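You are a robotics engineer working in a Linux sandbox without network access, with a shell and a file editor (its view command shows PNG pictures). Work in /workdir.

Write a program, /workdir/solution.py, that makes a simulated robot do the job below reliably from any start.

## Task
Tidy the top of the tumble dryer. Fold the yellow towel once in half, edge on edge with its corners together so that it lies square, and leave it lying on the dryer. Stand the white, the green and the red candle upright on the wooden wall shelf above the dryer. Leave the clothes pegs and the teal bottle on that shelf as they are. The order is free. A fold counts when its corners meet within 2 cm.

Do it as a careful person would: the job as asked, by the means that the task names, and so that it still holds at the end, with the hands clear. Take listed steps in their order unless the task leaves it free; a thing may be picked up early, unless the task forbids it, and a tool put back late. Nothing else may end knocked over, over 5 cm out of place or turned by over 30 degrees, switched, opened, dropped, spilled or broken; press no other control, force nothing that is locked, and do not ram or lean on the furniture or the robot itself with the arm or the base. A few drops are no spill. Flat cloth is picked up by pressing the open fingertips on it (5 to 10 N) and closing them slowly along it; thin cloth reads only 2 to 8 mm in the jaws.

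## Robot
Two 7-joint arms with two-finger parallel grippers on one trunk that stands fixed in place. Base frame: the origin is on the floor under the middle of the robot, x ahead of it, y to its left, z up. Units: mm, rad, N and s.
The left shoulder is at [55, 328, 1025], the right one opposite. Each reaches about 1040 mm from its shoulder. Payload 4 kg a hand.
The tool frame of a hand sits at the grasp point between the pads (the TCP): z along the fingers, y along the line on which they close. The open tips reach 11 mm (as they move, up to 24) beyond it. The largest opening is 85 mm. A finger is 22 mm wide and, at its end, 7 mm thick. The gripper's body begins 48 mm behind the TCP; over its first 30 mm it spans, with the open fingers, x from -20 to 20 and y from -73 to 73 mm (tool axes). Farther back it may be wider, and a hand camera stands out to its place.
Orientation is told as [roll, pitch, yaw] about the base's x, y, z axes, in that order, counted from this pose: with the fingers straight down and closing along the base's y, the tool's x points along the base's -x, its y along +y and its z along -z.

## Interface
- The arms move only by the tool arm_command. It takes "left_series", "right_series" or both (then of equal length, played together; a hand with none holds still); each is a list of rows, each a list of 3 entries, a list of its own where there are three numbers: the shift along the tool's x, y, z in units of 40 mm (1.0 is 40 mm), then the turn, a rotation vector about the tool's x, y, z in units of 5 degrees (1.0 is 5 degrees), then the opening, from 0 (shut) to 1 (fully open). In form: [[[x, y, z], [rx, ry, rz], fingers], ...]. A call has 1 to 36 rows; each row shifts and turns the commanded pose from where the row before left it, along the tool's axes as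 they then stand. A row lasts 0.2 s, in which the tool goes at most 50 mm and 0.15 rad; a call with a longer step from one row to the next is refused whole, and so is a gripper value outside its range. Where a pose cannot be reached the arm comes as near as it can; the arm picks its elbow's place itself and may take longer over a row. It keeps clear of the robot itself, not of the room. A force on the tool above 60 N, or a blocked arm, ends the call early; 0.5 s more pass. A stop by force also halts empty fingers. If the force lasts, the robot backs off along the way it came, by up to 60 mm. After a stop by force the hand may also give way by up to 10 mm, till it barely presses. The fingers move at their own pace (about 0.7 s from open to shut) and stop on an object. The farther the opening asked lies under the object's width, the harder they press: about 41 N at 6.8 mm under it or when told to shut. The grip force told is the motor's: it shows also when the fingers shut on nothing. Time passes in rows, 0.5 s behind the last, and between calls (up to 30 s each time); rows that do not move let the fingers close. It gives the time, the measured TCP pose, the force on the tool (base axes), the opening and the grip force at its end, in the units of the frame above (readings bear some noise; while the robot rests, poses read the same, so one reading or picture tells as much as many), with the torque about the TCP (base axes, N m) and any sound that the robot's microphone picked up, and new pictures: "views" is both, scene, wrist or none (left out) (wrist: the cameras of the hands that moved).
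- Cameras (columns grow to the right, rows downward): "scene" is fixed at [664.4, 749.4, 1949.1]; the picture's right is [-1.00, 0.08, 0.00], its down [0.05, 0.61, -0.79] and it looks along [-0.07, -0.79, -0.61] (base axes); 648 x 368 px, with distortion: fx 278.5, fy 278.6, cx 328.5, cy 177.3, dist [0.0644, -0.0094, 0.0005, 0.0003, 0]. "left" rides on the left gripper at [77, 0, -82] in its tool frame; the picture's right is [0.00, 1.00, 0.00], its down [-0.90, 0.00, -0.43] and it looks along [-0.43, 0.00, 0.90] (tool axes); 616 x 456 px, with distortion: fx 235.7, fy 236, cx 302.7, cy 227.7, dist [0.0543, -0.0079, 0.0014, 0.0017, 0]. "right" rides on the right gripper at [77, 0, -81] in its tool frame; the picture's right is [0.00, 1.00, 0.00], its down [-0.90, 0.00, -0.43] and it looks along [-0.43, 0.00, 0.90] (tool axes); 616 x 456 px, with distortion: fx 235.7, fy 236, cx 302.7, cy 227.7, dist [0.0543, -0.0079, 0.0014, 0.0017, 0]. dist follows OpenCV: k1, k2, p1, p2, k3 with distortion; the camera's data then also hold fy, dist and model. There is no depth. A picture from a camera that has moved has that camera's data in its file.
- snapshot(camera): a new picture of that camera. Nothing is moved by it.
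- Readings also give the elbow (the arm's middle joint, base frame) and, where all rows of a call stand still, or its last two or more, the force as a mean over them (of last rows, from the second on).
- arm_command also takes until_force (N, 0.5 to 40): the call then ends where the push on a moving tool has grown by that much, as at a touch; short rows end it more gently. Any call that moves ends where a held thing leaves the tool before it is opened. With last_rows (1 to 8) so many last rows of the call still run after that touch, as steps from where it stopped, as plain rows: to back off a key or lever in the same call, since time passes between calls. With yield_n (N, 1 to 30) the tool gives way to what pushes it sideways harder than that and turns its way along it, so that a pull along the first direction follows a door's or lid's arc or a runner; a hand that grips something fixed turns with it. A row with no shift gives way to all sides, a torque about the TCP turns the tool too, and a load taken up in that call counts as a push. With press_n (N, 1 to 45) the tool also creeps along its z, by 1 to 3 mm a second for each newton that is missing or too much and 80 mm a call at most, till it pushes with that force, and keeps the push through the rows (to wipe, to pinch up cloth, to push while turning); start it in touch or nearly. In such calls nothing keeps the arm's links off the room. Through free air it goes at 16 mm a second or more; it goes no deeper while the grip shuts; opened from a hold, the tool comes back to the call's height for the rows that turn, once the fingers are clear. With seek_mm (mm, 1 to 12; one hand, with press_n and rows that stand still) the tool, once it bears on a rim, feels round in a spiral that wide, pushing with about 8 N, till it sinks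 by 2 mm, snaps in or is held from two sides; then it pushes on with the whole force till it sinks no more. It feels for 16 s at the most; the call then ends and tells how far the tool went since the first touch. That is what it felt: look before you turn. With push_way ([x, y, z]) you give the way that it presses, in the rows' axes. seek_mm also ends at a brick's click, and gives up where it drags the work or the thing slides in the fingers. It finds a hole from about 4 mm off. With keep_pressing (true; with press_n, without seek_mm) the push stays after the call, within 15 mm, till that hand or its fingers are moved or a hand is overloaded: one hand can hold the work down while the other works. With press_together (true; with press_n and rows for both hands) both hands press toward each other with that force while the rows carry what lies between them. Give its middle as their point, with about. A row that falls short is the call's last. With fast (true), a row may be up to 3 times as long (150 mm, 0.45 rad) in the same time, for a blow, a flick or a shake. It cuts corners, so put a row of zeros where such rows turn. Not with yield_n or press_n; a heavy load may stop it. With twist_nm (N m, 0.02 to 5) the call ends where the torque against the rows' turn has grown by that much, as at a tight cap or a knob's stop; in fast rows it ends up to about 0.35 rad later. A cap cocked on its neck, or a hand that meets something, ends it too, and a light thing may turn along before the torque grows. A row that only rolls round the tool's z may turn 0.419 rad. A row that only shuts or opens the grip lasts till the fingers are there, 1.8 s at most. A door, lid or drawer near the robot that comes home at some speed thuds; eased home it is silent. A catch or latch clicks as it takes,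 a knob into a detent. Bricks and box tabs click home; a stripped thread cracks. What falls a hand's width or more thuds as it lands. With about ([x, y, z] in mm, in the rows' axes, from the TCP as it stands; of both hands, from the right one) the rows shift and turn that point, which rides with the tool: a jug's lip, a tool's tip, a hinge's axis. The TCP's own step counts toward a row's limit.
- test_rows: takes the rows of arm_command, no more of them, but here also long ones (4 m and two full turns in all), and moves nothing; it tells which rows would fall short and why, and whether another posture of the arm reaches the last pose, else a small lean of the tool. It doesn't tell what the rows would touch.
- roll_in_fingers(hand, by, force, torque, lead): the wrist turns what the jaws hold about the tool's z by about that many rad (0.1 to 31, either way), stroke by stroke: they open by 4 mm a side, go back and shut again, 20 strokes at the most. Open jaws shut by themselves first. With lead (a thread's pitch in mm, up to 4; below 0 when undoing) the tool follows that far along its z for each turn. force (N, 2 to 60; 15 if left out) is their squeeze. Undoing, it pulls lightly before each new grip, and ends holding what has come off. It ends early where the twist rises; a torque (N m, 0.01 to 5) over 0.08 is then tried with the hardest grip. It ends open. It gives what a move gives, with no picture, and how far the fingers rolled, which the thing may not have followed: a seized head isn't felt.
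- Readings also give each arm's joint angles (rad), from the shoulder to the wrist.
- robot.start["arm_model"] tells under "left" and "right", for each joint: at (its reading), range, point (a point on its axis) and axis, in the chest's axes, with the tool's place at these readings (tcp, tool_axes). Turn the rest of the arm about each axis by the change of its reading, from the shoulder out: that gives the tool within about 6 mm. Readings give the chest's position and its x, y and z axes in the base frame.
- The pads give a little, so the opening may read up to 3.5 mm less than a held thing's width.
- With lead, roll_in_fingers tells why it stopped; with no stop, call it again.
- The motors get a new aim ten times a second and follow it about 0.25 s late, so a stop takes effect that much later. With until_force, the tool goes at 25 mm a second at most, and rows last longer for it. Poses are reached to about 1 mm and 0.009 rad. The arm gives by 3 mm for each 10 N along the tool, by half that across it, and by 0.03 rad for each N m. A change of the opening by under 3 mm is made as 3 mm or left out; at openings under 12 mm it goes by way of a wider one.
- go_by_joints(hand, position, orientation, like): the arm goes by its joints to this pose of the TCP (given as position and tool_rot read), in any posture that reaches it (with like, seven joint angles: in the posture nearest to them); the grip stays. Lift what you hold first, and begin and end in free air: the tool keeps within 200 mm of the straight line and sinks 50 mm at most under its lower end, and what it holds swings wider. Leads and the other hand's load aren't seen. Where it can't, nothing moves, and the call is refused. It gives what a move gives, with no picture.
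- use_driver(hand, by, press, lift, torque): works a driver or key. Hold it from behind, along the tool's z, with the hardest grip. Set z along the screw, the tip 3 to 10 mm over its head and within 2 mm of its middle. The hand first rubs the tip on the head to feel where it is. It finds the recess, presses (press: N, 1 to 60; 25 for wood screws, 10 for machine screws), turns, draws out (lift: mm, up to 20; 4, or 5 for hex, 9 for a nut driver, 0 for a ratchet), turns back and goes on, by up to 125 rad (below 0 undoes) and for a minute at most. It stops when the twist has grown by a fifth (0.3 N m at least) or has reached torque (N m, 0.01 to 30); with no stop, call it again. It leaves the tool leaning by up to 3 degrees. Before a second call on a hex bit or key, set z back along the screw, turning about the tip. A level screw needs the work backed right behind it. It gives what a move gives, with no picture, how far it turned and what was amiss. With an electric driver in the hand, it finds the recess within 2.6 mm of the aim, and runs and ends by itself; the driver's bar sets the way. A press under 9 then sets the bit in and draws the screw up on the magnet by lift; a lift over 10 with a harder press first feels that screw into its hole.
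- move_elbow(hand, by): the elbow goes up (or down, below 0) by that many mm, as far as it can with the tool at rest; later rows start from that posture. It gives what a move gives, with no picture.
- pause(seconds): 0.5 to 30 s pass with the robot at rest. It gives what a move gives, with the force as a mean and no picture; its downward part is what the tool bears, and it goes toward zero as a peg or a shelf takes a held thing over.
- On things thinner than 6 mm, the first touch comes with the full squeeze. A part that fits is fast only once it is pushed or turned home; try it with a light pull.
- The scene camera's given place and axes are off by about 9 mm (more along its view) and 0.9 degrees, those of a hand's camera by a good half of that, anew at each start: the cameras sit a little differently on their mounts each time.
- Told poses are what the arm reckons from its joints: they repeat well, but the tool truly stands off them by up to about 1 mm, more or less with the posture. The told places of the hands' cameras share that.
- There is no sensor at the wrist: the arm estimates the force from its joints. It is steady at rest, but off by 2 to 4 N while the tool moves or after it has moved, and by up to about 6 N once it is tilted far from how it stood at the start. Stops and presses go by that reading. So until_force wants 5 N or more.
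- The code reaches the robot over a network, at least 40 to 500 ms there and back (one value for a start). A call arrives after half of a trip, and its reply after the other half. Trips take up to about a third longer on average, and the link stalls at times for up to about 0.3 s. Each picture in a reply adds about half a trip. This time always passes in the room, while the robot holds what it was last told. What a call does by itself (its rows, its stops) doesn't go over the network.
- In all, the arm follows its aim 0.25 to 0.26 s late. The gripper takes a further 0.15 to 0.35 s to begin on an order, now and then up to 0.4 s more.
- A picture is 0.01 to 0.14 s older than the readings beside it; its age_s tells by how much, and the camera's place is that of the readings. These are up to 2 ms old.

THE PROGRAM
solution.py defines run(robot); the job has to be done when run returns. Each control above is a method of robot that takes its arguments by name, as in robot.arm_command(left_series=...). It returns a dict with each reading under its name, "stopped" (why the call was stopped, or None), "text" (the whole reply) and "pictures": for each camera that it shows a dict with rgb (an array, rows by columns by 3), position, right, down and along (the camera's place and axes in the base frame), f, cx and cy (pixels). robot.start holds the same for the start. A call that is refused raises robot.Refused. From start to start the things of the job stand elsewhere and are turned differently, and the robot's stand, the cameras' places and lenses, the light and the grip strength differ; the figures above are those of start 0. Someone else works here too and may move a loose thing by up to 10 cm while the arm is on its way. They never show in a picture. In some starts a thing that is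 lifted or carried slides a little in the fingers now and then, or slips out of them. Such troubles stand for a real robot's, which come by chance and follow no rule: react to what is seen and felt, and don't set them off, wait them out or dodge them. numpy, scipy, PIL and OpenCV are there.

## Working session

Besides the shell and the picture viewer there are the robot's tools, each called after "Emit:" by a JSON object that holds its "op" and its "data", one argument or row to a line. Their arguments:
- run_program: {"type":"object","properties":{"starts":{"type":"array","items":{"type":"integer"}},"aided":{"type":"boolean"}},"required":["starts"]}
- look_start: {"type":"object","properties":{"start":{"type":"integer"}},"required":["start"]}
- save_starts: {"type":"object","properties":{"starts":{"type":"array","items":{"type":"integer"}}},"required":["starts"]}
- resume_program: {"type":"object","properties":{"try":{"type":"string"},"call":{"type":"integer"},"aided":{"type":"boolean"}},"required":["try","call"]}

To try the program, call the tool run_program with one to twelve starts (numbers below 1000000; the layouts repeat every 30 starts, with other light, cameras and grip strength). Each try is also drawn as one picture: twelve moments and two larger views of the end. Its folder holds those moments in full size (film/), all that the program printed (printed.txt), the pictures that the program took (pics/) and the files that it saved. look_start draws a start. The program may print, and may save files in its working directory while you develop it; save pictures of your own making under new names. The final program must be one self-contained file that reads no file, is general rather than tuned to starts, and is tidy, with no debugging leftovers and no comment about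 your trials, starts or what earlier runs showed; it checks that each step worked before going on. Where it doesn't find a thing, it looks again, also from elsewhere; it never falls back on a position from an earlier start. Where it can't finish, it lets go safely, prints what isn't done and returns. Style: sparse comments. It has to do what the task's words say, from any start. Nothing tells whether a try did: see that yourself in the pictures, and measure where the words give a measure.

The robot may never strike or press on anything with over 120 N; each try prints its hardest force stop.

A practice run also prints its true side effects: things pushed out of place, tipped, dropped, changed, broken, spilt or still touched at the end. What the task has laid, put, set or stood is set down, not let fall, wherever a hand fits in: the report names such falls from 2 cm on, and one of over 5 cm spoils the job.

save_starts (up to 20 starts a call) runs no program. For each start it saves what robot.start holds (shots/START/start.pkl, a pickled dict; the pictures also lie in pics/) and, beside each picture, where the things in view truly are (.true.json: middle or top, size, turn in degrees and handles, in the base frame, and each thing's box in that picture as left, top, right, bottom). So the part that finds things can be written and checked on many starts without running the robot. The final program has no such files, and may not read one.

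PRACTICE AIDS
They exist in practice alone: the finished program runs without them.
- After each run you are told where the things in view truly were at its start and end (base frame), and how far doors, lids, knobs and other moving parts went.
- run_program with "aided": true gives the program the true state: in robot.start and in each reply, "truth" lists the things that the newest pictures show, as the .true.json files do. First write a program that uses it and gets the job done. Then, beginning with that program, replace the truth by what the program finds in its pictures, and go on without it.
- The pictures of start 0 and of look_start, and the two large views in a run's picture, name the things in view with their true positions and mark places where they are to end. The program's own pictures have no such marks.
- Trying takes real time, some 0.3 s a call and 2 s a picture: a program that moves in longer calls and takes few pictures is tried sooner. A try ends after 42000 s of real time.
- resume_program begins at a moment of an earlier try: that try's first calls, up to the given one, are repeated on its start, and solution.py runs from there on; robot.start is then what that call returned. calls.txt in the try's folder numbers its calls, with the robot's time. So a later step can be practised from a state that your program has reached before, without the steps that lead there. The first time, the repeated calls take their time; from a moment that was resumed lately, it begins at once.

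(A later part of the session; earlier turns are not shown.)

```bash
cd /workdir && ls && cat build.py && wc -l parts/*.py && cat parts/job.py
```

```text
build.py
cs.py
exp1.py
exp2.py
exp3.py
exp4.py
keys.py
kin_test.py
lib.py
mk3.py
mont.py
parts
parts_012
parts_014
pics
rep.py
runs
shots
solution.py
start0
summ.py
t1.py
t10.py
t11.py
t12.py
t2.py
t3.py
t4.py
t5.py
t6.py
t7.py
t8.py
t9.py
v
vd.py
vw.py
import sys,re
s=''.join(open(f'parts/{n}.py').read() for n in ('base','rig','view','towel_see','candle_see','shelf_see','job'))
if len(sys.argv)>1 and sys.argv[1]=='final': s=re.sub(r'^ *log\(.*\n','',s,flags=re.M)
else: s+=open('parts/debug.py').read()+''.join(open(f'parts/{n}.py').read() for n in sys.argv[1:])
compile(s,'solution.py','exec'); open('solution.py','w').write(s); print(len(s.splitlines()),'lines')
   67 parts/base.py
  120 parts/candle_see.py
   40 parts/debug.py
   31 parts/drop.py
   43 parts/exp_common.py
  439 parts/job.py
  146 parts/rig.py
  112 parts/shelf_see.py
   73 parts/towel_see.py
   81 parts/view.py
 1152 total


class Job:
    def __init__(self, robot):
        self.rig = Rig(robot)
        self.arm = self.rig.chain["right"]
        self.home = self.rig.pose("left")[0]
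        self.table = DRYER_HEIGHT
        self.middle = None
        self.shelf = None
        self.taken = []  # places on the shelf
        self.shelved = set()
        self.tries = dict.fromkeys(COLOURS, 0)
        self.hold = None  # the dip at which the held candle lies level, and 1 if its wick is on the camera's side
        self.folded = False

    # Looking

    def lookouts(self):
        """Poses of the right hand that overlook the dryer."""
        return [(self.middle + [-50, 0, 280], aim(5, 55)), (self.middle + [-10, 160, 235], aim(15, 45)),
                (self.middle + [10, -160, 235], aim(5, 45))]

    def look_from(self, pose):
        self.rig.move(right=[pose])
        return self.rig.look()

    def find_dryer(self):
        """Finds the towel, and calibrates the camera and the dryer's height on its corners."""
        rig = self.rig
        rig.swing("left", self.home, aim(0, 85))
        poses = [(np.array([520.0, y, self.table + 290]), aim(heading, 55)) for y, heading in ((-170, 8), (-400, -8), (50, 25))]
        rig.swing("right", *poses[0])
        for pose in poses + poses:
            outline = towel_outline(self.look_from(pose), self.table + CLOTH)
            if outline is None:
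                continue
            self.middle = at_height((outline[0].min(0) + outline[0].max(0)) / 2, self.table)
            views = [self.look_from(pose) for pose in self.lookouts()]
            for roll, side in ((-90, -10), (0, -20), (90, -30)):
                tcp = self.middle + ([-60, side, 240] if roll else [-110, side, 250])
                rig.swing("right", tcp, aim(0, 85, roll))
                views.append(rig.look())
            rig.swing("right", *self.lookouts()[0])
            fit = calibrate(views, self.table + CLOTH)
            log("calibrate", fit and fit[2])
            if fit and fit[2] < 0.8:
                rig.mount, self.table = fit[0], fit[1][0, 2] - CLOTH
                self.middle = fit[1].mean(0) - CLOTH * UP
                return
        raise Trouble("the towel was not found")

    def map_shelf(self):
        """Looks at the shelf from high up, close to the robot."""
        for height in (535, 500, 570):
            views = []
            for heading in (22, 0, -22):
                tcp = self.arm.shoulder + 490 * ahead(heading) + height * UP
                views.append(self.look_from((tcp, aim(heading / 2, 18))))
            self.rig.move(right=[self.lookouts()[2]])
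            z, agreement = shelf_height(views)
            log("shelf", z, agreement)
            try:
                if agreement > 0.4:
                    return Shelf(views, z)
            except Trouble as trouble:
                print(f"Looking again: {trouble}")
        raise Trouble("the shelf was not found")

    def wanted(self):
        return [colour for colour in COLOURS if colour not in self.shelved]

    def survey_candles(self, shift=0):
        """The candles that still stand or lie on the dryer."""
        views = [self.look_from((tcp + shift, axes)) for tcp, axes in self.lookouts()[::-1]]
        middle, found = self.middle + [40, 0, 0], []
        for colour in self.wanted():
            centre, score = find_candle(views, colour, middle + CANDLE_HEIGHT / 2 * UP, 340)
            fits = [(centre, UP, score), find_lying(views, colour, middle + (CANDLE_RADIUS + CLOTH / 2) * UP, 340)]
            centre, axis, score = max(fits, key=lambda fit: fit[2])
            log("survey", colour, centre, axis, fits[0][2], fits[1][2], score)
            if score > (0.48 if colour == "white" else 0.3):
                found.append(Candle(colour, centre, axis))
        return found

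    def study_lying(self, candle):
        """Centre of a lying candle and the direction of its wick, from close by."""
        views = []
        for skew in (-45, 0, 45):
            tilts = [aim(self.arm.heading(candle.centre) + skew, dip) for dip in (15, 35, 55, 75)]
            poses = [(candle.centre + axes @ [92, 0, -99], axes) for axes in tilts]
            pose = next((p for p in poses if self.arm.stretch(p[0], p[1][:, 2]) > NEAREST + 90 and self.arm.follows(p)), None)
            if pose:
                views.append(self.look_from(pose))
        centre, axis, score = find_lying(views, candle.colour, candle.centre, 18) if views else (None, None, 0)
        log("study", candle.colour, centre, axis, len(views), score)
        if score < 0.35:
            raise Trouble("it is not where it was seen")
        return centre, axis if wick_sign(views, centre, axis) > 0 else -axis

    # Ways of the right hand

    def staging(self, tcp, axes):
        """The pose in free air, on the way to tcp, where swings begin and end."""
        radial = ahead(self.arm.heading(tcp))
        return at_height(self.arm.shoulder + (500 + 85 * radial @ axes[:, 2]) * radial, self.table + 240), axes

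    def hub(self, point):
        return self.staging(point, aim(self.arm.heading(point), GRIP_DIP))

    def above(self, tcp, axes):
        """The pose in which the hand and its candle have just cleared the other candles."""
        way, height = (UP, 175) if axes[2, 2] > -0.3 else (-axes[:, 2], 140)
        return tcp + way * max(self.table + height - tcp[2], 0) / way[2], axes

    def withdraw(self):
        """Brings the right hand back into free air over the dryer; it keeps a candle that it holds."""
        rig = self.rig
        if rig.opening["right"] == 0 and not self.holds_candle():
            rig.grip(["right"], [RELEASE, RELEASE])
        tcp, axes = rig.pose("right")
        if tcp[2] > self.table + 330:
            back = max(tcp[0] - self.shelf.front + 75, 0) / max(axes[0, 2], 0.5)
            rig.move(right=[(tcp + 15 * UP - back * axes[:, 2], axes), self.lookouts()[2]])
        elif tcp[2] < self.table + 200 or tcp[0] > self.middle[0] + 90:
            rig.move(step=25, right=[self.above(tcp, axes), self.staging(tcp, axes)])

    # Candles

    def side_grasp(self, centre, others):
        """The heading that reaches a standing candle with the most room beside the others: merit and heading."""
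        tcp = at_height(centre, self.table + GRIP_HEIGHT)
        options = []
        for skew in range(-60, 61, 6):
            heading = self.arm.heading(tcp) + skew
            axes = aim(heading, GRIP_DIP)
            if self.arm.follows((tcp - 45 * ahead(heading) + 90 * UP, axes), (tcp, axes), self.above(tcp, axes)):
                gaps = np.linalg.norm(footprint(tcp, heading, OPEN)[:, None] - others[:, :2], axis=-1) - CANDLE_RADIUS
                options.append((gaps.min(initial=25) - abs(skew) / 5, heading))
        return max(options, default=(-np.inf, None))

    def top_grasp(self, centre, wick, others):
        """Pose and hold for taking a lying candle; if possible the hold that stands it on the shelf."""
        radial, hand, options = ahead(self.arm.heading(centre)), hand_points(), []
        dips = (LYING_DIP, 85, 75, 65, 55, 45, 36)
        for side, dip, roll, short in product((1, -1), dips, range(-32, 33, 4), (0, 4, 8, 11)):
            axes = turn(np.radians(roll) * wick) @ aim(heading_of(side * wick), dip)
            tcp = centre + np.sign(dip - 90) * side * (GRIP_HEIGHT - CANDLE_HEIGHT / 2) * wick - short * axes[:, 2]
            if (dip < 90 or short <= 4) and axes[:, 2] @ radial > -0.15 and self.arm.stretch(tcp, axes[:, 2]) < FARTHEST:
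                cost = 50 * ((dip, side) != UPRIGHT_HOLD) + abs(dip - 90) / 3 + abs(roll) + 2 * short
                options.append((cost, tcp, axes, (dip, side)))
        for _, tcp, axes, hold in sorted(options, key=lambda option: option[0]):
            swept = np.concatenate([tcp + (hand - [0, 0, back]) @ axes.T for back in range(0, 121, 20)])
            if (swept[:, 2].min() > self.table + 1.5 and swept[:, 0].max() < self.shelf.back - 3
                    and np.linalg.norm(swept[:, None] - others, axis=-1).min(initial=99) > CANDLE_RADIUS + 8
                    and self.arm.follows(self.staging(tcp, axes), self.above(tcp, axes), (tcp, axes))):
                return tcp, axes, hold
        raise Trouble("it lies out of reach")

    def pick_standing(self, candle, others):
        rig, heading = self.rig, self.side_grasp(candle.centre, others)[1]
        if heading is None:
            raise Trouble("it stands out of reach")
        axes = aim(heading, GRIP_DIP)
        rig.swing("right", *self.hub(candle.centre))
        view = self.look_from((at_height(candle.centre, self.table + GRIP_HEIGHT + 90) - 45 * ahead(heading), axes))
        centre = self.confirm(view, candle, candle.centre, UP)
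        tcp = at_height(centre, self.table + GRIP_HEIGHT) + 3 * ahead(heading)
        self.close_on(candle, centre, UP, [(tcp - 25 * ahead(heading) + 20 * UP, axes), (tcp, axes)], UPRIGHT_HOLD)

    def pick_lying(self, candle, others):
        rig = self.rig
        centre, wick = self.study_lying(candle)
        tcp, axes, hold = self.top_grasp(centre, wick, others)
        log("top", wick, tcp, axes[:, 2], hold)
        self.withdraw()
        rig.swing("right", *self.staging(tcp, axes))
        rig.opening["right"] = RELEASE
        rig.move(right=[self.above(tcp, axes)])
        self.close_on(candle, centre, wick, [(tcp, axes)], hold)
        self.withdraw()
        if hold == UPRIGHT_HOLD:
            tcp, level_hand = self.hub(self.middle)
            rig.move(right=[self.staging(tcp, aim(self.arm.heading(tcp), 85)), (tcp, level_hand)])
            view = rig.look()
            hang, _ = find_held(view, candle.colour, tcp)
            if self.holds_candle() and wick_sign([view], tcp + (CANDLE_HEIGHT / 2 - hang) * UP, UP) < 0:
                self.hold = (LYING_DIP, -1)

    def confirm(self, view, candle, expected, axis):
        """The candle's centre in a close view, provided that it is still about where it is expected."""
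        centre, score = find_candle([view], candle.colour, expected, 6, axis, 2.0)
        rival = find_candle([view], candle.colour, expected, 24, axis, 3.0)[1]
        log("confirm", candle.colour, centre - expected, rival, score)
        if score < max(0.25, 0.8 * rival):
            raise Trouble("it is not where it was seen")
        return centre

    def close_on(self, candle, centre, axis, way, hold):
        """Brings the open fingers round a candle, grips it and lifts it."""
        rig = self.rig
        if rig.move(step=5, until_force=9, right=way) and np.linalg.norm(rig.pose("right")[0] - way[-1][0]) > 5:
            raise Trouble("the hand met something")
        self.confirm(rig.look(), candle, centre, axis)
        rig.grip(["right"], [62, 0, 0])
        self.hold = hold
        if not self.holds_candle():
            raise Trouble("the fingers did not close on it")
        tcp, axes = rig.pose("right")
        top = self.above(tcp, axes)
        rig.move(step=25, counts=[2, 1], right=[(tcp + 20 * unit(top[0] - tcp), axes), top])

    def holds_candle(self):
        return self.rig.opening["right"] == 0 and abs(self.rig.width("right") - 2 * CANDLE_RADIUS) < 7

    def set_down(self, place, axes, most, least):
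        """Lowers the held candle, its underside least to most under the TCP, until it bears; lets go and draws back."""
        rig = self.rig
        rig.move(step=25, right=[(place + (most + 14) * UP, axes)])
        if not rig.move(step=2, until_force=7, right=[(place + (least - 14) * UP, axes)]):
            raise Trouble("it did not touch down")
        tcp = rig.pose("right")[0]
        log("set", tcp - place, most, rig.state["right_contact_force"])
        rig.grip(["right"], [RELEASE, RELEASE])
        rig.move(step=20, right=[(tcp - 60 * axes[:, 2], axes)])

    def lay_down(self, others):
        """Lays the held candle on the towel, turned so that it can be taken for standing it up."""
        dip, side = self.hold
        spots = spread(self.middle + [30, 0, CLOTH], 80, 80)
        gaps = np.linalg.norm(spots[:, None] - others, axis=-1).min(1, initial=220)
        place = spots[np.argmax(gaps - np.abs(np.linalg.norm(spots - self.arm.shoulder, axis=1) - 570) / 3)]
        for skew in sorted(range(-135, 136, 15), key=lambda skew: abs(abs(skew) - 30 * (1 - side))):
            axes = aim(self.arm.heading(place) + skew, dip)
            again = aim(self.arm.heading(place) + skew + 90 * (1 - side), LYING_DIP)
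            low = place + CANDLE_RADIUS * UP
            if all(self.arm.follows(self.staging(low, a), self.above(low, a), (low, a)) for a in (axes, again)):
                break
        self.rig.swing("right", *self.staging(low, axes))
        self.rig.move(step=25, right=[(place + 140 * UP, axes)])
        self.set_down(place, axes, CANDLE_RADIUS + 25, CANDLE_RADIUS)

    def shelve(self, colour, place, heading):
        """Carries the held candle up over the dryer, stands it at place and checks it."""
        rig, axes = self.rig, aim(heading, GRIP_DIP)
        entry = place - (place[0] - self.shelf.front + 75) / ahead(heading)[0] * ahead(heading) + (GRIP_HEIGHT + 45) * UP
        rig.move(right=[self.hub(self.middle), (entry - 60 * UP, axes), (entry, axes)])
        hang, score = find_held(rig.look(), colour, rig.pose("right")[0])
        log("held", colour, hang, score)
        if not self.holds_candle():
            raise Trouble("it slipped out")
        try:
            self.set_down(place, axes, max(hang, GRIP_HEIGHT) if score > 0.25 else GRIP_HEIGHT + 20, GRIP_HEIGHT)
        except Trouble:
            if self.holds_candle():
                raise
            rig.grip(["right"], [RELEASE, RELEASE])
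            rig.move(step=20, right=[(at_height(entry, rig.pose("right")[0][2]), axes)])
        centre, score = find_candle([self.look_from((entry, axes))], colour, place + CANDLE_HEIGHT / 2 * UP, 40, step=2.0)
        log("stands", colour, centre - place, score)
        self.taken.append(centre if score > 0.35 else place)
        if score <= 0.35:
            raise Trouble("it was not seen standing on the shelf")
        self.shelved.add(colour)

    def shelve_next(self, candles):
        """Deals with the candle that is easiest to take, and leaves the hand empty over the dryer."""
        def others(candle):
            return np.array([c.core for c in candles if c is not candle]).reshape(-1, 3)

        def merit(candle):
            ease = self.side_grasp(candle.centre, others(candle))[0] if candle.stands else 0
            return max(ease, -30) - candle.centre[0] / 100 - 15 * self.tries[candle.colour]

        candle = max(candles, key=merit)
        self.tries[candle.colour] += 1
        place, heading = self.shelf.choose_place(self.arm, self.taken, len(self.wanted()))
        log("plan", candle.colour, candle.stands, place, heading)
        try:
            (self.pick_standing if candle.stands else self.pick_lying)(candle, others(candle))
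            if self.hold == UPRIGHT_HOLD:
                self.shelve(candle.colour, place, heading)
        except Trouble as trouble:
            print(f"The {candle.colour} candle: {trouble}")
        for _ in range(4):
            try:
                self.withdraw()
                if self.holds_candle():
                    self.lay_down(others(candle))
                    self.withdraw()
                self.rig.opening["right"] = OPEN
                self.rig.swing("right", *self.lookouts()[2])
                return
            except Trouble as trouble:
                print(f"On the way back: {trouble}")

    def shelve_candles(self):
        self.shelf = self.map_shelf()
        while self.wanted():
            candles = self.survey_candles() or self.survey_candles([-50, 40, 20]) or self.survey_candles([30, -40, -30])
            if not candles:
                raise Trouble("no more candles were found on the dryer")
            if min(self.tries[candle.colour] for candle in candles) >= 8:
                raise Trouble("the remaining candles could not be moved")
            self.shelve_next(candles)

    # Towel

    def survey_towel(self):
        sightings = []
        for pose in [(self.middle + [-70, -10, 270], aim(0, 65)), (self.middle + [-110, 50, 250], aim(0, 80)),
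                     (self.middle + [-110, -70, 250], aim(0, 80))] + self.lookouts():
            sightings.append(towel_corners(self.look_from(pose), self.table + CLOTH))
            if (~np.isnan(sightings)).sum(0).min() >= 2:
                return np.nanmedian(sightings, 0)
        raise Trouble("the towel's corners were not seen")

    def cloth_pose(self, side, tip, heading, dip):
        """Pose with the shut fingertips at tip, closing along heading; leaning outward as far as the reach needs."""
        chain, sign = self.rig.chain[side], 1 if side == "left" else -1
        options = [aim(heading, dip, 90 * sign) @ turn([0, np.radians(lean), 0]) for lean in (0, 3, 6, 9, 12, 16, 20, 25, 30)]
        axes = next((a for a in options if chain.stretch(tip - SHUT_TIP * a[:, 2], a[:, 2]) < FARTHEST - 10), options[-1])
        return tip - SHUT_TIP * axes[:, 2], axes

    def empty_hands(self):
        log("pinch", [self.rig.width(side) for side in SIDES])
        return [side for side in SIDES if self.rig.width(side) < 1.5]

    def pinch(self):
        """Presses the open fingertips on the cloth and shuts them; a hand that stays empty does it again."""
        sides = SIDES
        for force in (7, 8.5, 10):
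            self.rig.grip(sides, [SPAN] * 6, press_n=force)
            self.rig.grip(sides, [*np.linspace(SPAN, 0, 8)[1:], 0, 0], press_n=force)
            sides = self.empty_hands()
            if not sides:
                return
            self.rig.grip(sides, np.linspace(0, SPAN, 8)[1:], press_n=5)
        raise Trouble("a hand holds no cloth")

    def fold(self, corners):
        """Pinches the towel at both ends of its middle line, lifts it till it hangs double and lays it down."""
        rig = self.rig
        near_left, near_right, far_right, far_left = corners - CLOTH * UP
        left, right = (near_left + far_left) / 2, (near_right + far_right) / 2
        way = unit(unit(far_left + far_right - near_left - near_right) + unit(np.cross(left - right, UP)))
        across, half = np.cross(UP, way), np.linalg.norm(left - right) / 2 - 22
        pinches = {side: (left + right) / 2 + 4 * way + sign * half * across for side, sign in zip(SIDES, (1, -1))}

        def poses(side, path):
            return [self.cloth_pose(side, pinches[side] + shift * way + height * UP, heading_of(way), dip)
                    for shift, height, dip, _ in path]

        def follow(*path):
            """Both hands through (shift along way, height, dip, rows)."""
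            rig.move(step=45, counts=[leg[3] for leg in path], **{side: poses(side, path) for side in SIDES})

        for side in SIDES[::-1]:
            rig.swing(side, *poses(side, [(0, 130, 90, 1)])[0])
        rig.opening.update(dict.fromkeys(SIDES, SPAN))
        follow((0, 50, 90, 3))
        moved = np.linalg.norm(towel_corners(rig.look(), self.table + CLOTH) - corners, axis=1)
        log("again", moved)
        if np.nan_to_num(moved, nan=np.inf).min() > 8:
            raise Trouble("it is not where it was seen")
        follow((0, 4, 90, 4))
        self.pinch()
        follow((0, 40, 90, 3))
        if self.empty_hands():
            raise Trouble("the cloth slipped out")
        follow((30, 135, 80, 5), (60, 185, 70, 3), (200, 185, 50, 6))
        rig.call("pause", seconds=1.0)
        follow((190, 160, 50, 2), (130, 150, 55, 3), (70, 140, 58, 3), (20, 125, 60, 3), (-40, 70, 65, 4), (-90, 14, 70, 5))

    def leave_towel(self):
        """Lowers what the hands hold, lets go and takes them out of the way."""
        rig = self.rig
        poses = {side: rig.pose(side) for side in SIDES}
        if 0 in rig.opening.values():
            if max(tcp[2] for tcp, _ in poses.values()) > self.table + 50:
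                rig.move(step=20, **{side: [(at_height(tcp, self.table + 40), axes)] for side, (tcp, axes) in poses.items()})
            rig.grip(SIDES, [max(21, 14 + max(rig.width(side) for side in SIDES))] * 2)
        ways = {side: [(tcp - 40 * axes[:, 2], axes), (at_height(tcp - 40 * axes[:, 2], self.table + 200), axes)]
                for side in SIDES for tcp, axes in [rig.pose(side)]}
        rig.move(counts=[4, 3], **ways)
        rig.opening.update(dict.fromkeys(SIDES, OPEN))
        rig.move(left=[(self.home, aim(0, 85, 60))], right=[(self.middle + [-90, -60, 250], aim(0, 75, -30))])

    def lies_folded(self, corners):
        """Whether the towel that lay open on these corners is now as wide and, at both ends, half as long."""
        near_left, near_right, far_right, far_left = corners[:, :2]
        along, across = (far_left + far_right - near_left - near_right) / 2, (near_left + far_left - near_right - far_right) / 2
        for pose in [(self.middle + [-95, -10, 220], aim(0, 65)), self.lookouts()[0]]:
            outline = towel_outline(self.look_from(pose), self.table + 1.5 * CLOTH)
            if outline is not None:
                x, y = outline[0] @ unit(along), outline[0] @ unit(across)
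                ends = np.array([np.ptp(x[y < y.min() + 35]), np.ptp(x[y > y.max() - 35])]) - np.linalg.norm(along) / 2
                log("folded", ends, np.ptp(y) - np.linalg.norm(across))
                if np.all((ends > -15) & (ends < 10)) and abs(np.ptp(y) - np.linalg.norm(across)) < 20:
                    return True
        return False

    def fold_towel(self):
        left_over = self.survey_candles() if self.wanted() else []
        if any(np.all(np.abs(candle.centre - self.middle)[:2] < [260, 240]) for candle in left_over):
            raise Trouble("a candle is in the way of the fold")
        for _ in range(4):
            corners = self.survey_towel()
            log("towel", corners)
            self.middle = at_height(corners.mean(0), self.table)
            if np.ptp(np.linalg.norm(corners - np.roll(corners, 1, 0), axis=1)) > 60:
                raise Trouble("the towel does not lie open")
            try:
                self.fold(corners)
            except Trouble as trouble:
                print(f"The towel: {trouble}")
            self.leave_towel()
            self.folded = self.lies_folded(corners)
            if self.folded:
                return


def attempt(step):
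    try:
        step()
    except Trouble as trouble:
        print(f"Gave up: {trouble}")
        return False
    return True


def run(robot):
    job = Job(robot)
    if attempt(job.find_dryer):
        attempt(job.shelve_candles)
        attempt(job.fold_towel)
    undone = [f"the {colour} candle is not on the shelf" for colour in job.wanted()]
    undone += [] if job.folded else ["the towel is not folded"]
    print("Not done: " + "; ".join(undone) if undone else "Done.")
```

```bash
cd /workdir && cat parts/base.py parts/rig.py parts/drop.py
```

```text
"""Stands three candles on the wall shelf, then folds the towel on the dryer in half."""
from itertools import product

import cv2
import numpy as np
from scipy.optimize import least_squares
from scipy.spatial.transform import Rotation

UP = np.array([0.0, 0.0, 1.0])
DOWN = np.diag([-1.0, 1.0, -1.0])
SIDES = ("left", "right")
OPEN = 85.0
NEAREST, FARTHEST = 255.0, 722.0  # wrist from shoulder
DRYER_HEIGHT = 850.0  # the standard one; refined from the pictures
COLOURS = ("red", "green", "white")
CANDLE_RADIUS, CANDLE_HEIGHT = 27.0, 89.0
GRIP_HEIGHT, GRIP_DIP = 56.0, 3.0
LYING_DIP = 90.0 + GRIP_DIP
UPRIGHT_HOLD = (LYING_DIP, 1)
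RELEASE, SPAN = 70.0, 58.0  # openings: clear of a candle, and before a pinch
SHUT_TIP = 24.0  # shut fingertips beyond the TCP
CLOTH, BOARD = 4.0, 22.0  # thickness


class Trouble(Exception):
    """A step did not work."""


def unit(v):
    v = np.asarray(v, float)
    return v / np.linalg.norm(v)


def turn(vector):
    return Rotation.from_rotvec(vector).as_matrix()


def turn_of(matrix):
    return Rotation.from_matrix(matrix).as_rotvec()


def from_rpy(rpy):
    return Rotation.from_euler("xyz", rpy).as_matrix() @ DOWN


def to_rpy(axes):
    return Rotation.from_matrix(axes @ DOWN).as_euler("xyz")


def aim(heading, dip, roll=0.0):
    """Tool axes with the fingers along heading, dip below level, and the camera on top (degrees)."""
    h, d = np.radians([heading, dip])
    z = np.array([np.cos(h) * np.cos(d), np.sin(h) * np.cos(d), -np.sin(d)])
    y = np.array([np.sin(h), -np.cos(h), 0.0])
    return np.column_stack([np.cross(y, z), y, z]) @ turn([0, 0, np.radians(roll)])


def ahead(heading):
    return aim(heading, 0)[:, 2]


def heading_of(way):
    return np.degrees(np.arctan2(way[..., 1], way[..., 0]))


def at_height(point, z):
    return np.array([point[0], point[1], z], float)


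class Chain:
    """Kinematics of one arm in the base frame."""

    def __init__(self, start, side):
        model = start["arm_model"][side]
        chest = np.array(start["chest axes"], float).T
        origin = np.array(start["chest position"], float)
        self.at = np.array(model["at"])
        self.limit = np.array(model["range"])
        self.point = np.array(model["point"]) @ chest.T + origin
        self.axis = np.array([unit(chest @ a) for a in model["axis"]])
        self.tcp = chest @ model["tcp"] + origin
        self.axes = Rotation.from_matrix(chest @ np.array(model["tool_axes"]).T).as_matrix()
        self.shoulder = self.point[1]
        self.upper, self.fore, self.hand = np.linalg.norm(np.diff([*self.point[1::2], self.tcp], axis=0), axis=1)

    def forward(self, q):
        rot, shift = np.eye(3), np.zeros(3)
        points, axes = [], []
        for p, a, step in zip(self.point, self.axis, turn(self.axis * (q - self.at)[:, None])):
            points.append(rot @ p + shift)
            axes.append(rot @ a)
            shift = shift + rot @ (p - step @ p)
            rot = rot @ step
        return rot @ self.tcp + shift, rot @ self.axes, np.array(points), np.array(axes)

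    def heading(self, point):
        """Direction from the shoulder to a point, in degrees."""
        return heading_of(point - self.shoulder)

    def stretch(self, tcp, along):
        return np.linalg.norm(tcp - self.hand * along - self.shoulder, axis=-1)

    def posture(self, tcp, axes):
        """Joint angles for a tool pose with the elbow up, or None."""
        reach = self.stretch(tcp, axes[:, 2])
        if not NEAREST <= reach <= FARTHEST:
            return None
        x, y, z = tcp - self.hand * axes[:, 2] - self.shoulder
        bend = np.arccos((reach ** 2 - self.upper ** 2 - self.fore ** 2) / (2 * self.upper * self.fore))
        lift = np.arctan2(np.hypot(x, y), z) - np.arctan2(self.fore * np.sin(bend), self.upper + self.fore * np.cos(bend))
        seed = np.array([np.arctan2(y, x) * self.axis[0, 2], lift, 0, bend, 0, np.arccos(axes[2, 2]) - lift - bend, 0])
        _, r, _, spins = self.forward(seed)
        rest = r.T @ axes
        seed[6] = np.sign(spins[6] @ r[:, 2]) * np.arctan2(rest[1, 0] - rest[0, 1], rest[0, 0] + rest[1, 1])
        q = seed
        for step in range(60):
            p, r, points, spins = self.forward(q)
            error = np.r_[(tcp - p) / 300, turn_of(axes @ r.T)]
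            if np.abs(error).max() < 2e-3 and step > 3:
                return q
            jacobian = np.vstack([np.cross(spins, p - points).T / 300, spins.T])
            inverse = jacobian.T @ np.linalg.inv(jacobian @ jacobian.T + 2e-3 * np.eye(6))
            move = inverse @ error + (0.3 if step < 20 else 0) * (np.eye(7) - inverse @ jacobian) @ (seed - q)
            q = np.clip(q + move * min(1.0, 0.4 / np.abs(move).max()), self.limit[:, 0] + 0.1, self.limit[:, 1] - 0.1)
        return None

    def follows(self, *poses):
        """Whether the arm gets through these poses without a jump or a joint at its stop."""
        postures = []
        for pose in poses:
            q = self.posture(*pose)
            if q is None or abs(q[6]) > 2.7 or (postures and np.abs(q - postures[-1]).max() > 1.5):
                return False
            postures.append(q)
        return True


class Rig:
    """The robot's controls, with every move checked."""

    def __init__(self, robot):
        self.robot = robot
        self.state = robot.start
        self.chain = {side: Chain(robot.start, side) for side in SIDES}
        self.opening = dict.fromkeys(SIDES, OPEN)
        self.mount = np.zeros(6)

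    def pose(self, side):
        return np.array(self.state[side + "_position"], float), from_rpy(self.state[side + "_tool_rot"])

    def width(self, side):
        return self.state[side + "_gripper_width"]

    def call(self, control, **arguments):
        try:
            self.state = getattr(self.robot, control)(**arguments)
        except self.robot.Refused as refusal:
            raise Trouble(f"{control} was refused: {refusal}") from None
        return self.state["stopped"]

    def look(self):
        """A new view from the right hand."""
        picture = self.robot.snapshot(camera="right")["pictures"]["right"]
        return View(picture, *self.pose("right"), self.width("right"), self.mount)

    def swing(self, side, tcp, axes):
        """Goes by the joints into the posture with the elbow up, else in a straight line; only for free air."""
        q = self.chain[side].posture(tcp, axes)
        if q is None:
            raise Trouble(f"the {side} arm does not reach {np.round(tcp)}")
        try:
            stopped = self.call("go_by_joints", hand=side, position=tcp.tolist(), orientation=to_rpy(axes).tolist(), like=q.tolist())
        except Trouble:
            self.move(**{side: [(tcp, axes)]})
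        else:
            self.arrived(side, tcp, stopped)

    def arrived(self, side, tcp, stopped):
        if stopped:
            raise Trouble(stopped)
        if np.linalg.norm(self.pose(side)[0] - tcp) > 12:
            raise Trouble(f"the {side} hand fell short of {np.round(tcp)}")

    def move(self, step=40.0, counts=None, until_force=None, **ways):
        """Takes the hands in straight lines through their (tcp, axes) poses; True where a touch ended it."""
        poses = {side: [self.pose(side)] + list(way) for side, way in ways.items()}
        rows = {side: [] for side in ways}
        for k in range(len(next(iter(ways.values())))):
            legs = {side: (p[k + 1][0] - p[k][0], turn_of(p[k][1].T @ p[k + 1][1])) for side, p in poses.items()}
            needed = max(max(np.linalg.norm(shift) / step, np.linalg.norm(spin) / 0.13) for shift, spin in legs.values())
            count = max(int(np.ceil(needed)), counts[k] if counts else 1)
            for side, (shift, spin) in legs.items():
                for i in range(count):
                    local = (poses[side][k][1] @ turn(spin * i / count)).T @ shift / count
                    rows[side].append([(local / 40).tolist(), (np.degrees(spin / count) / 5).tolist(),
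                                       self.opening[side] / OPEN])
        options = {"until_force": until_force} if until_force else {}
        stopped = None
        for first in range(0, len(next(iter(rows.values()))), 36):
            stopped = self.call("arm_command", **{s + "_series": r[first:first + 36] for s, r in rows.items()}, **options)
            if stopped:
                break
        if until_force and stopped and "as was asked" in stopped:
            return True
        for side, way in ways.items():
            self.arrived(side, way[-1][0], stopped)
        return False

    def grip(self, sides, openings, **options):
        """Sets the fingers to one opening after the other, with the hands at rest."""
        rows = [[[0, 0, 0], [0, 0, 0], float(opening) / OPEN] for opening in openings]
        self.opening.update(dict.fromkeys(sides, float(openings[-1])))
        return self.call("arm_command", **{side + "_series": rows for side in sides}, **options)


_dropped = set()
_pick = Job.pick_standing
def _pick_and_drop(self, candle, others):
    _pick(self, candle, others)
    if candle.colour in _dropped or len(_dropped) >= 2: return
    _dropped.add(candle.colour)
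    rng = np.random.default_rng(int(abs(candle.centre.sum()) * 1000))
    for _ in range(500):
        p = self.middle + [rng.uniform(-60, 270), rng.uniform(-190, 190), 100]
        base = aim(self.arm.heading(p), GRIP_DIP)
        axes = turn(np.radians(50) * ahead(rng.uniform(0, 360))) @ base
        pts = p + hand_points() @ axes.T
        if (self.arm.follows((p + 70 * UP, base), (p + 70 * UP, axes), (p, axes)) and pts[:, 2].min() > self.table + 15
                and np.linalg.norm(pts[:, None] - others, axis=-1).min(initial=99) > 70 and np.linalg.norm(p - others, axis=-1).min(initial=999) > 150): break
    self.rig.move(right=[(p + 70 * UP, base), (p + 70 * UP, axes), (p, axes)])
    self.rig.grip(["right"], [85, 85])
    self.rig.move(right=[(p + 90 * UP, axes)])
    raise Trouble("TEST DROP")
Job.pick_standing = _pick_and_drop
_fails = []
_grip = Rig.grip
def _bad_pinch(self, sides, openings, **options):
    r = _grip(self, sides, openings, **options)
    if len(sides) == 2 and openings[-1] == 0 and not _fails:
        _fails.append(1)
        _grip(self, ["left"], [30, 30]); self.opening["left"] = 0.0
        self.state = dict(self.state, left_gripper_width=0.0)
    return r
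Rig.grip = _bad_pinch
```

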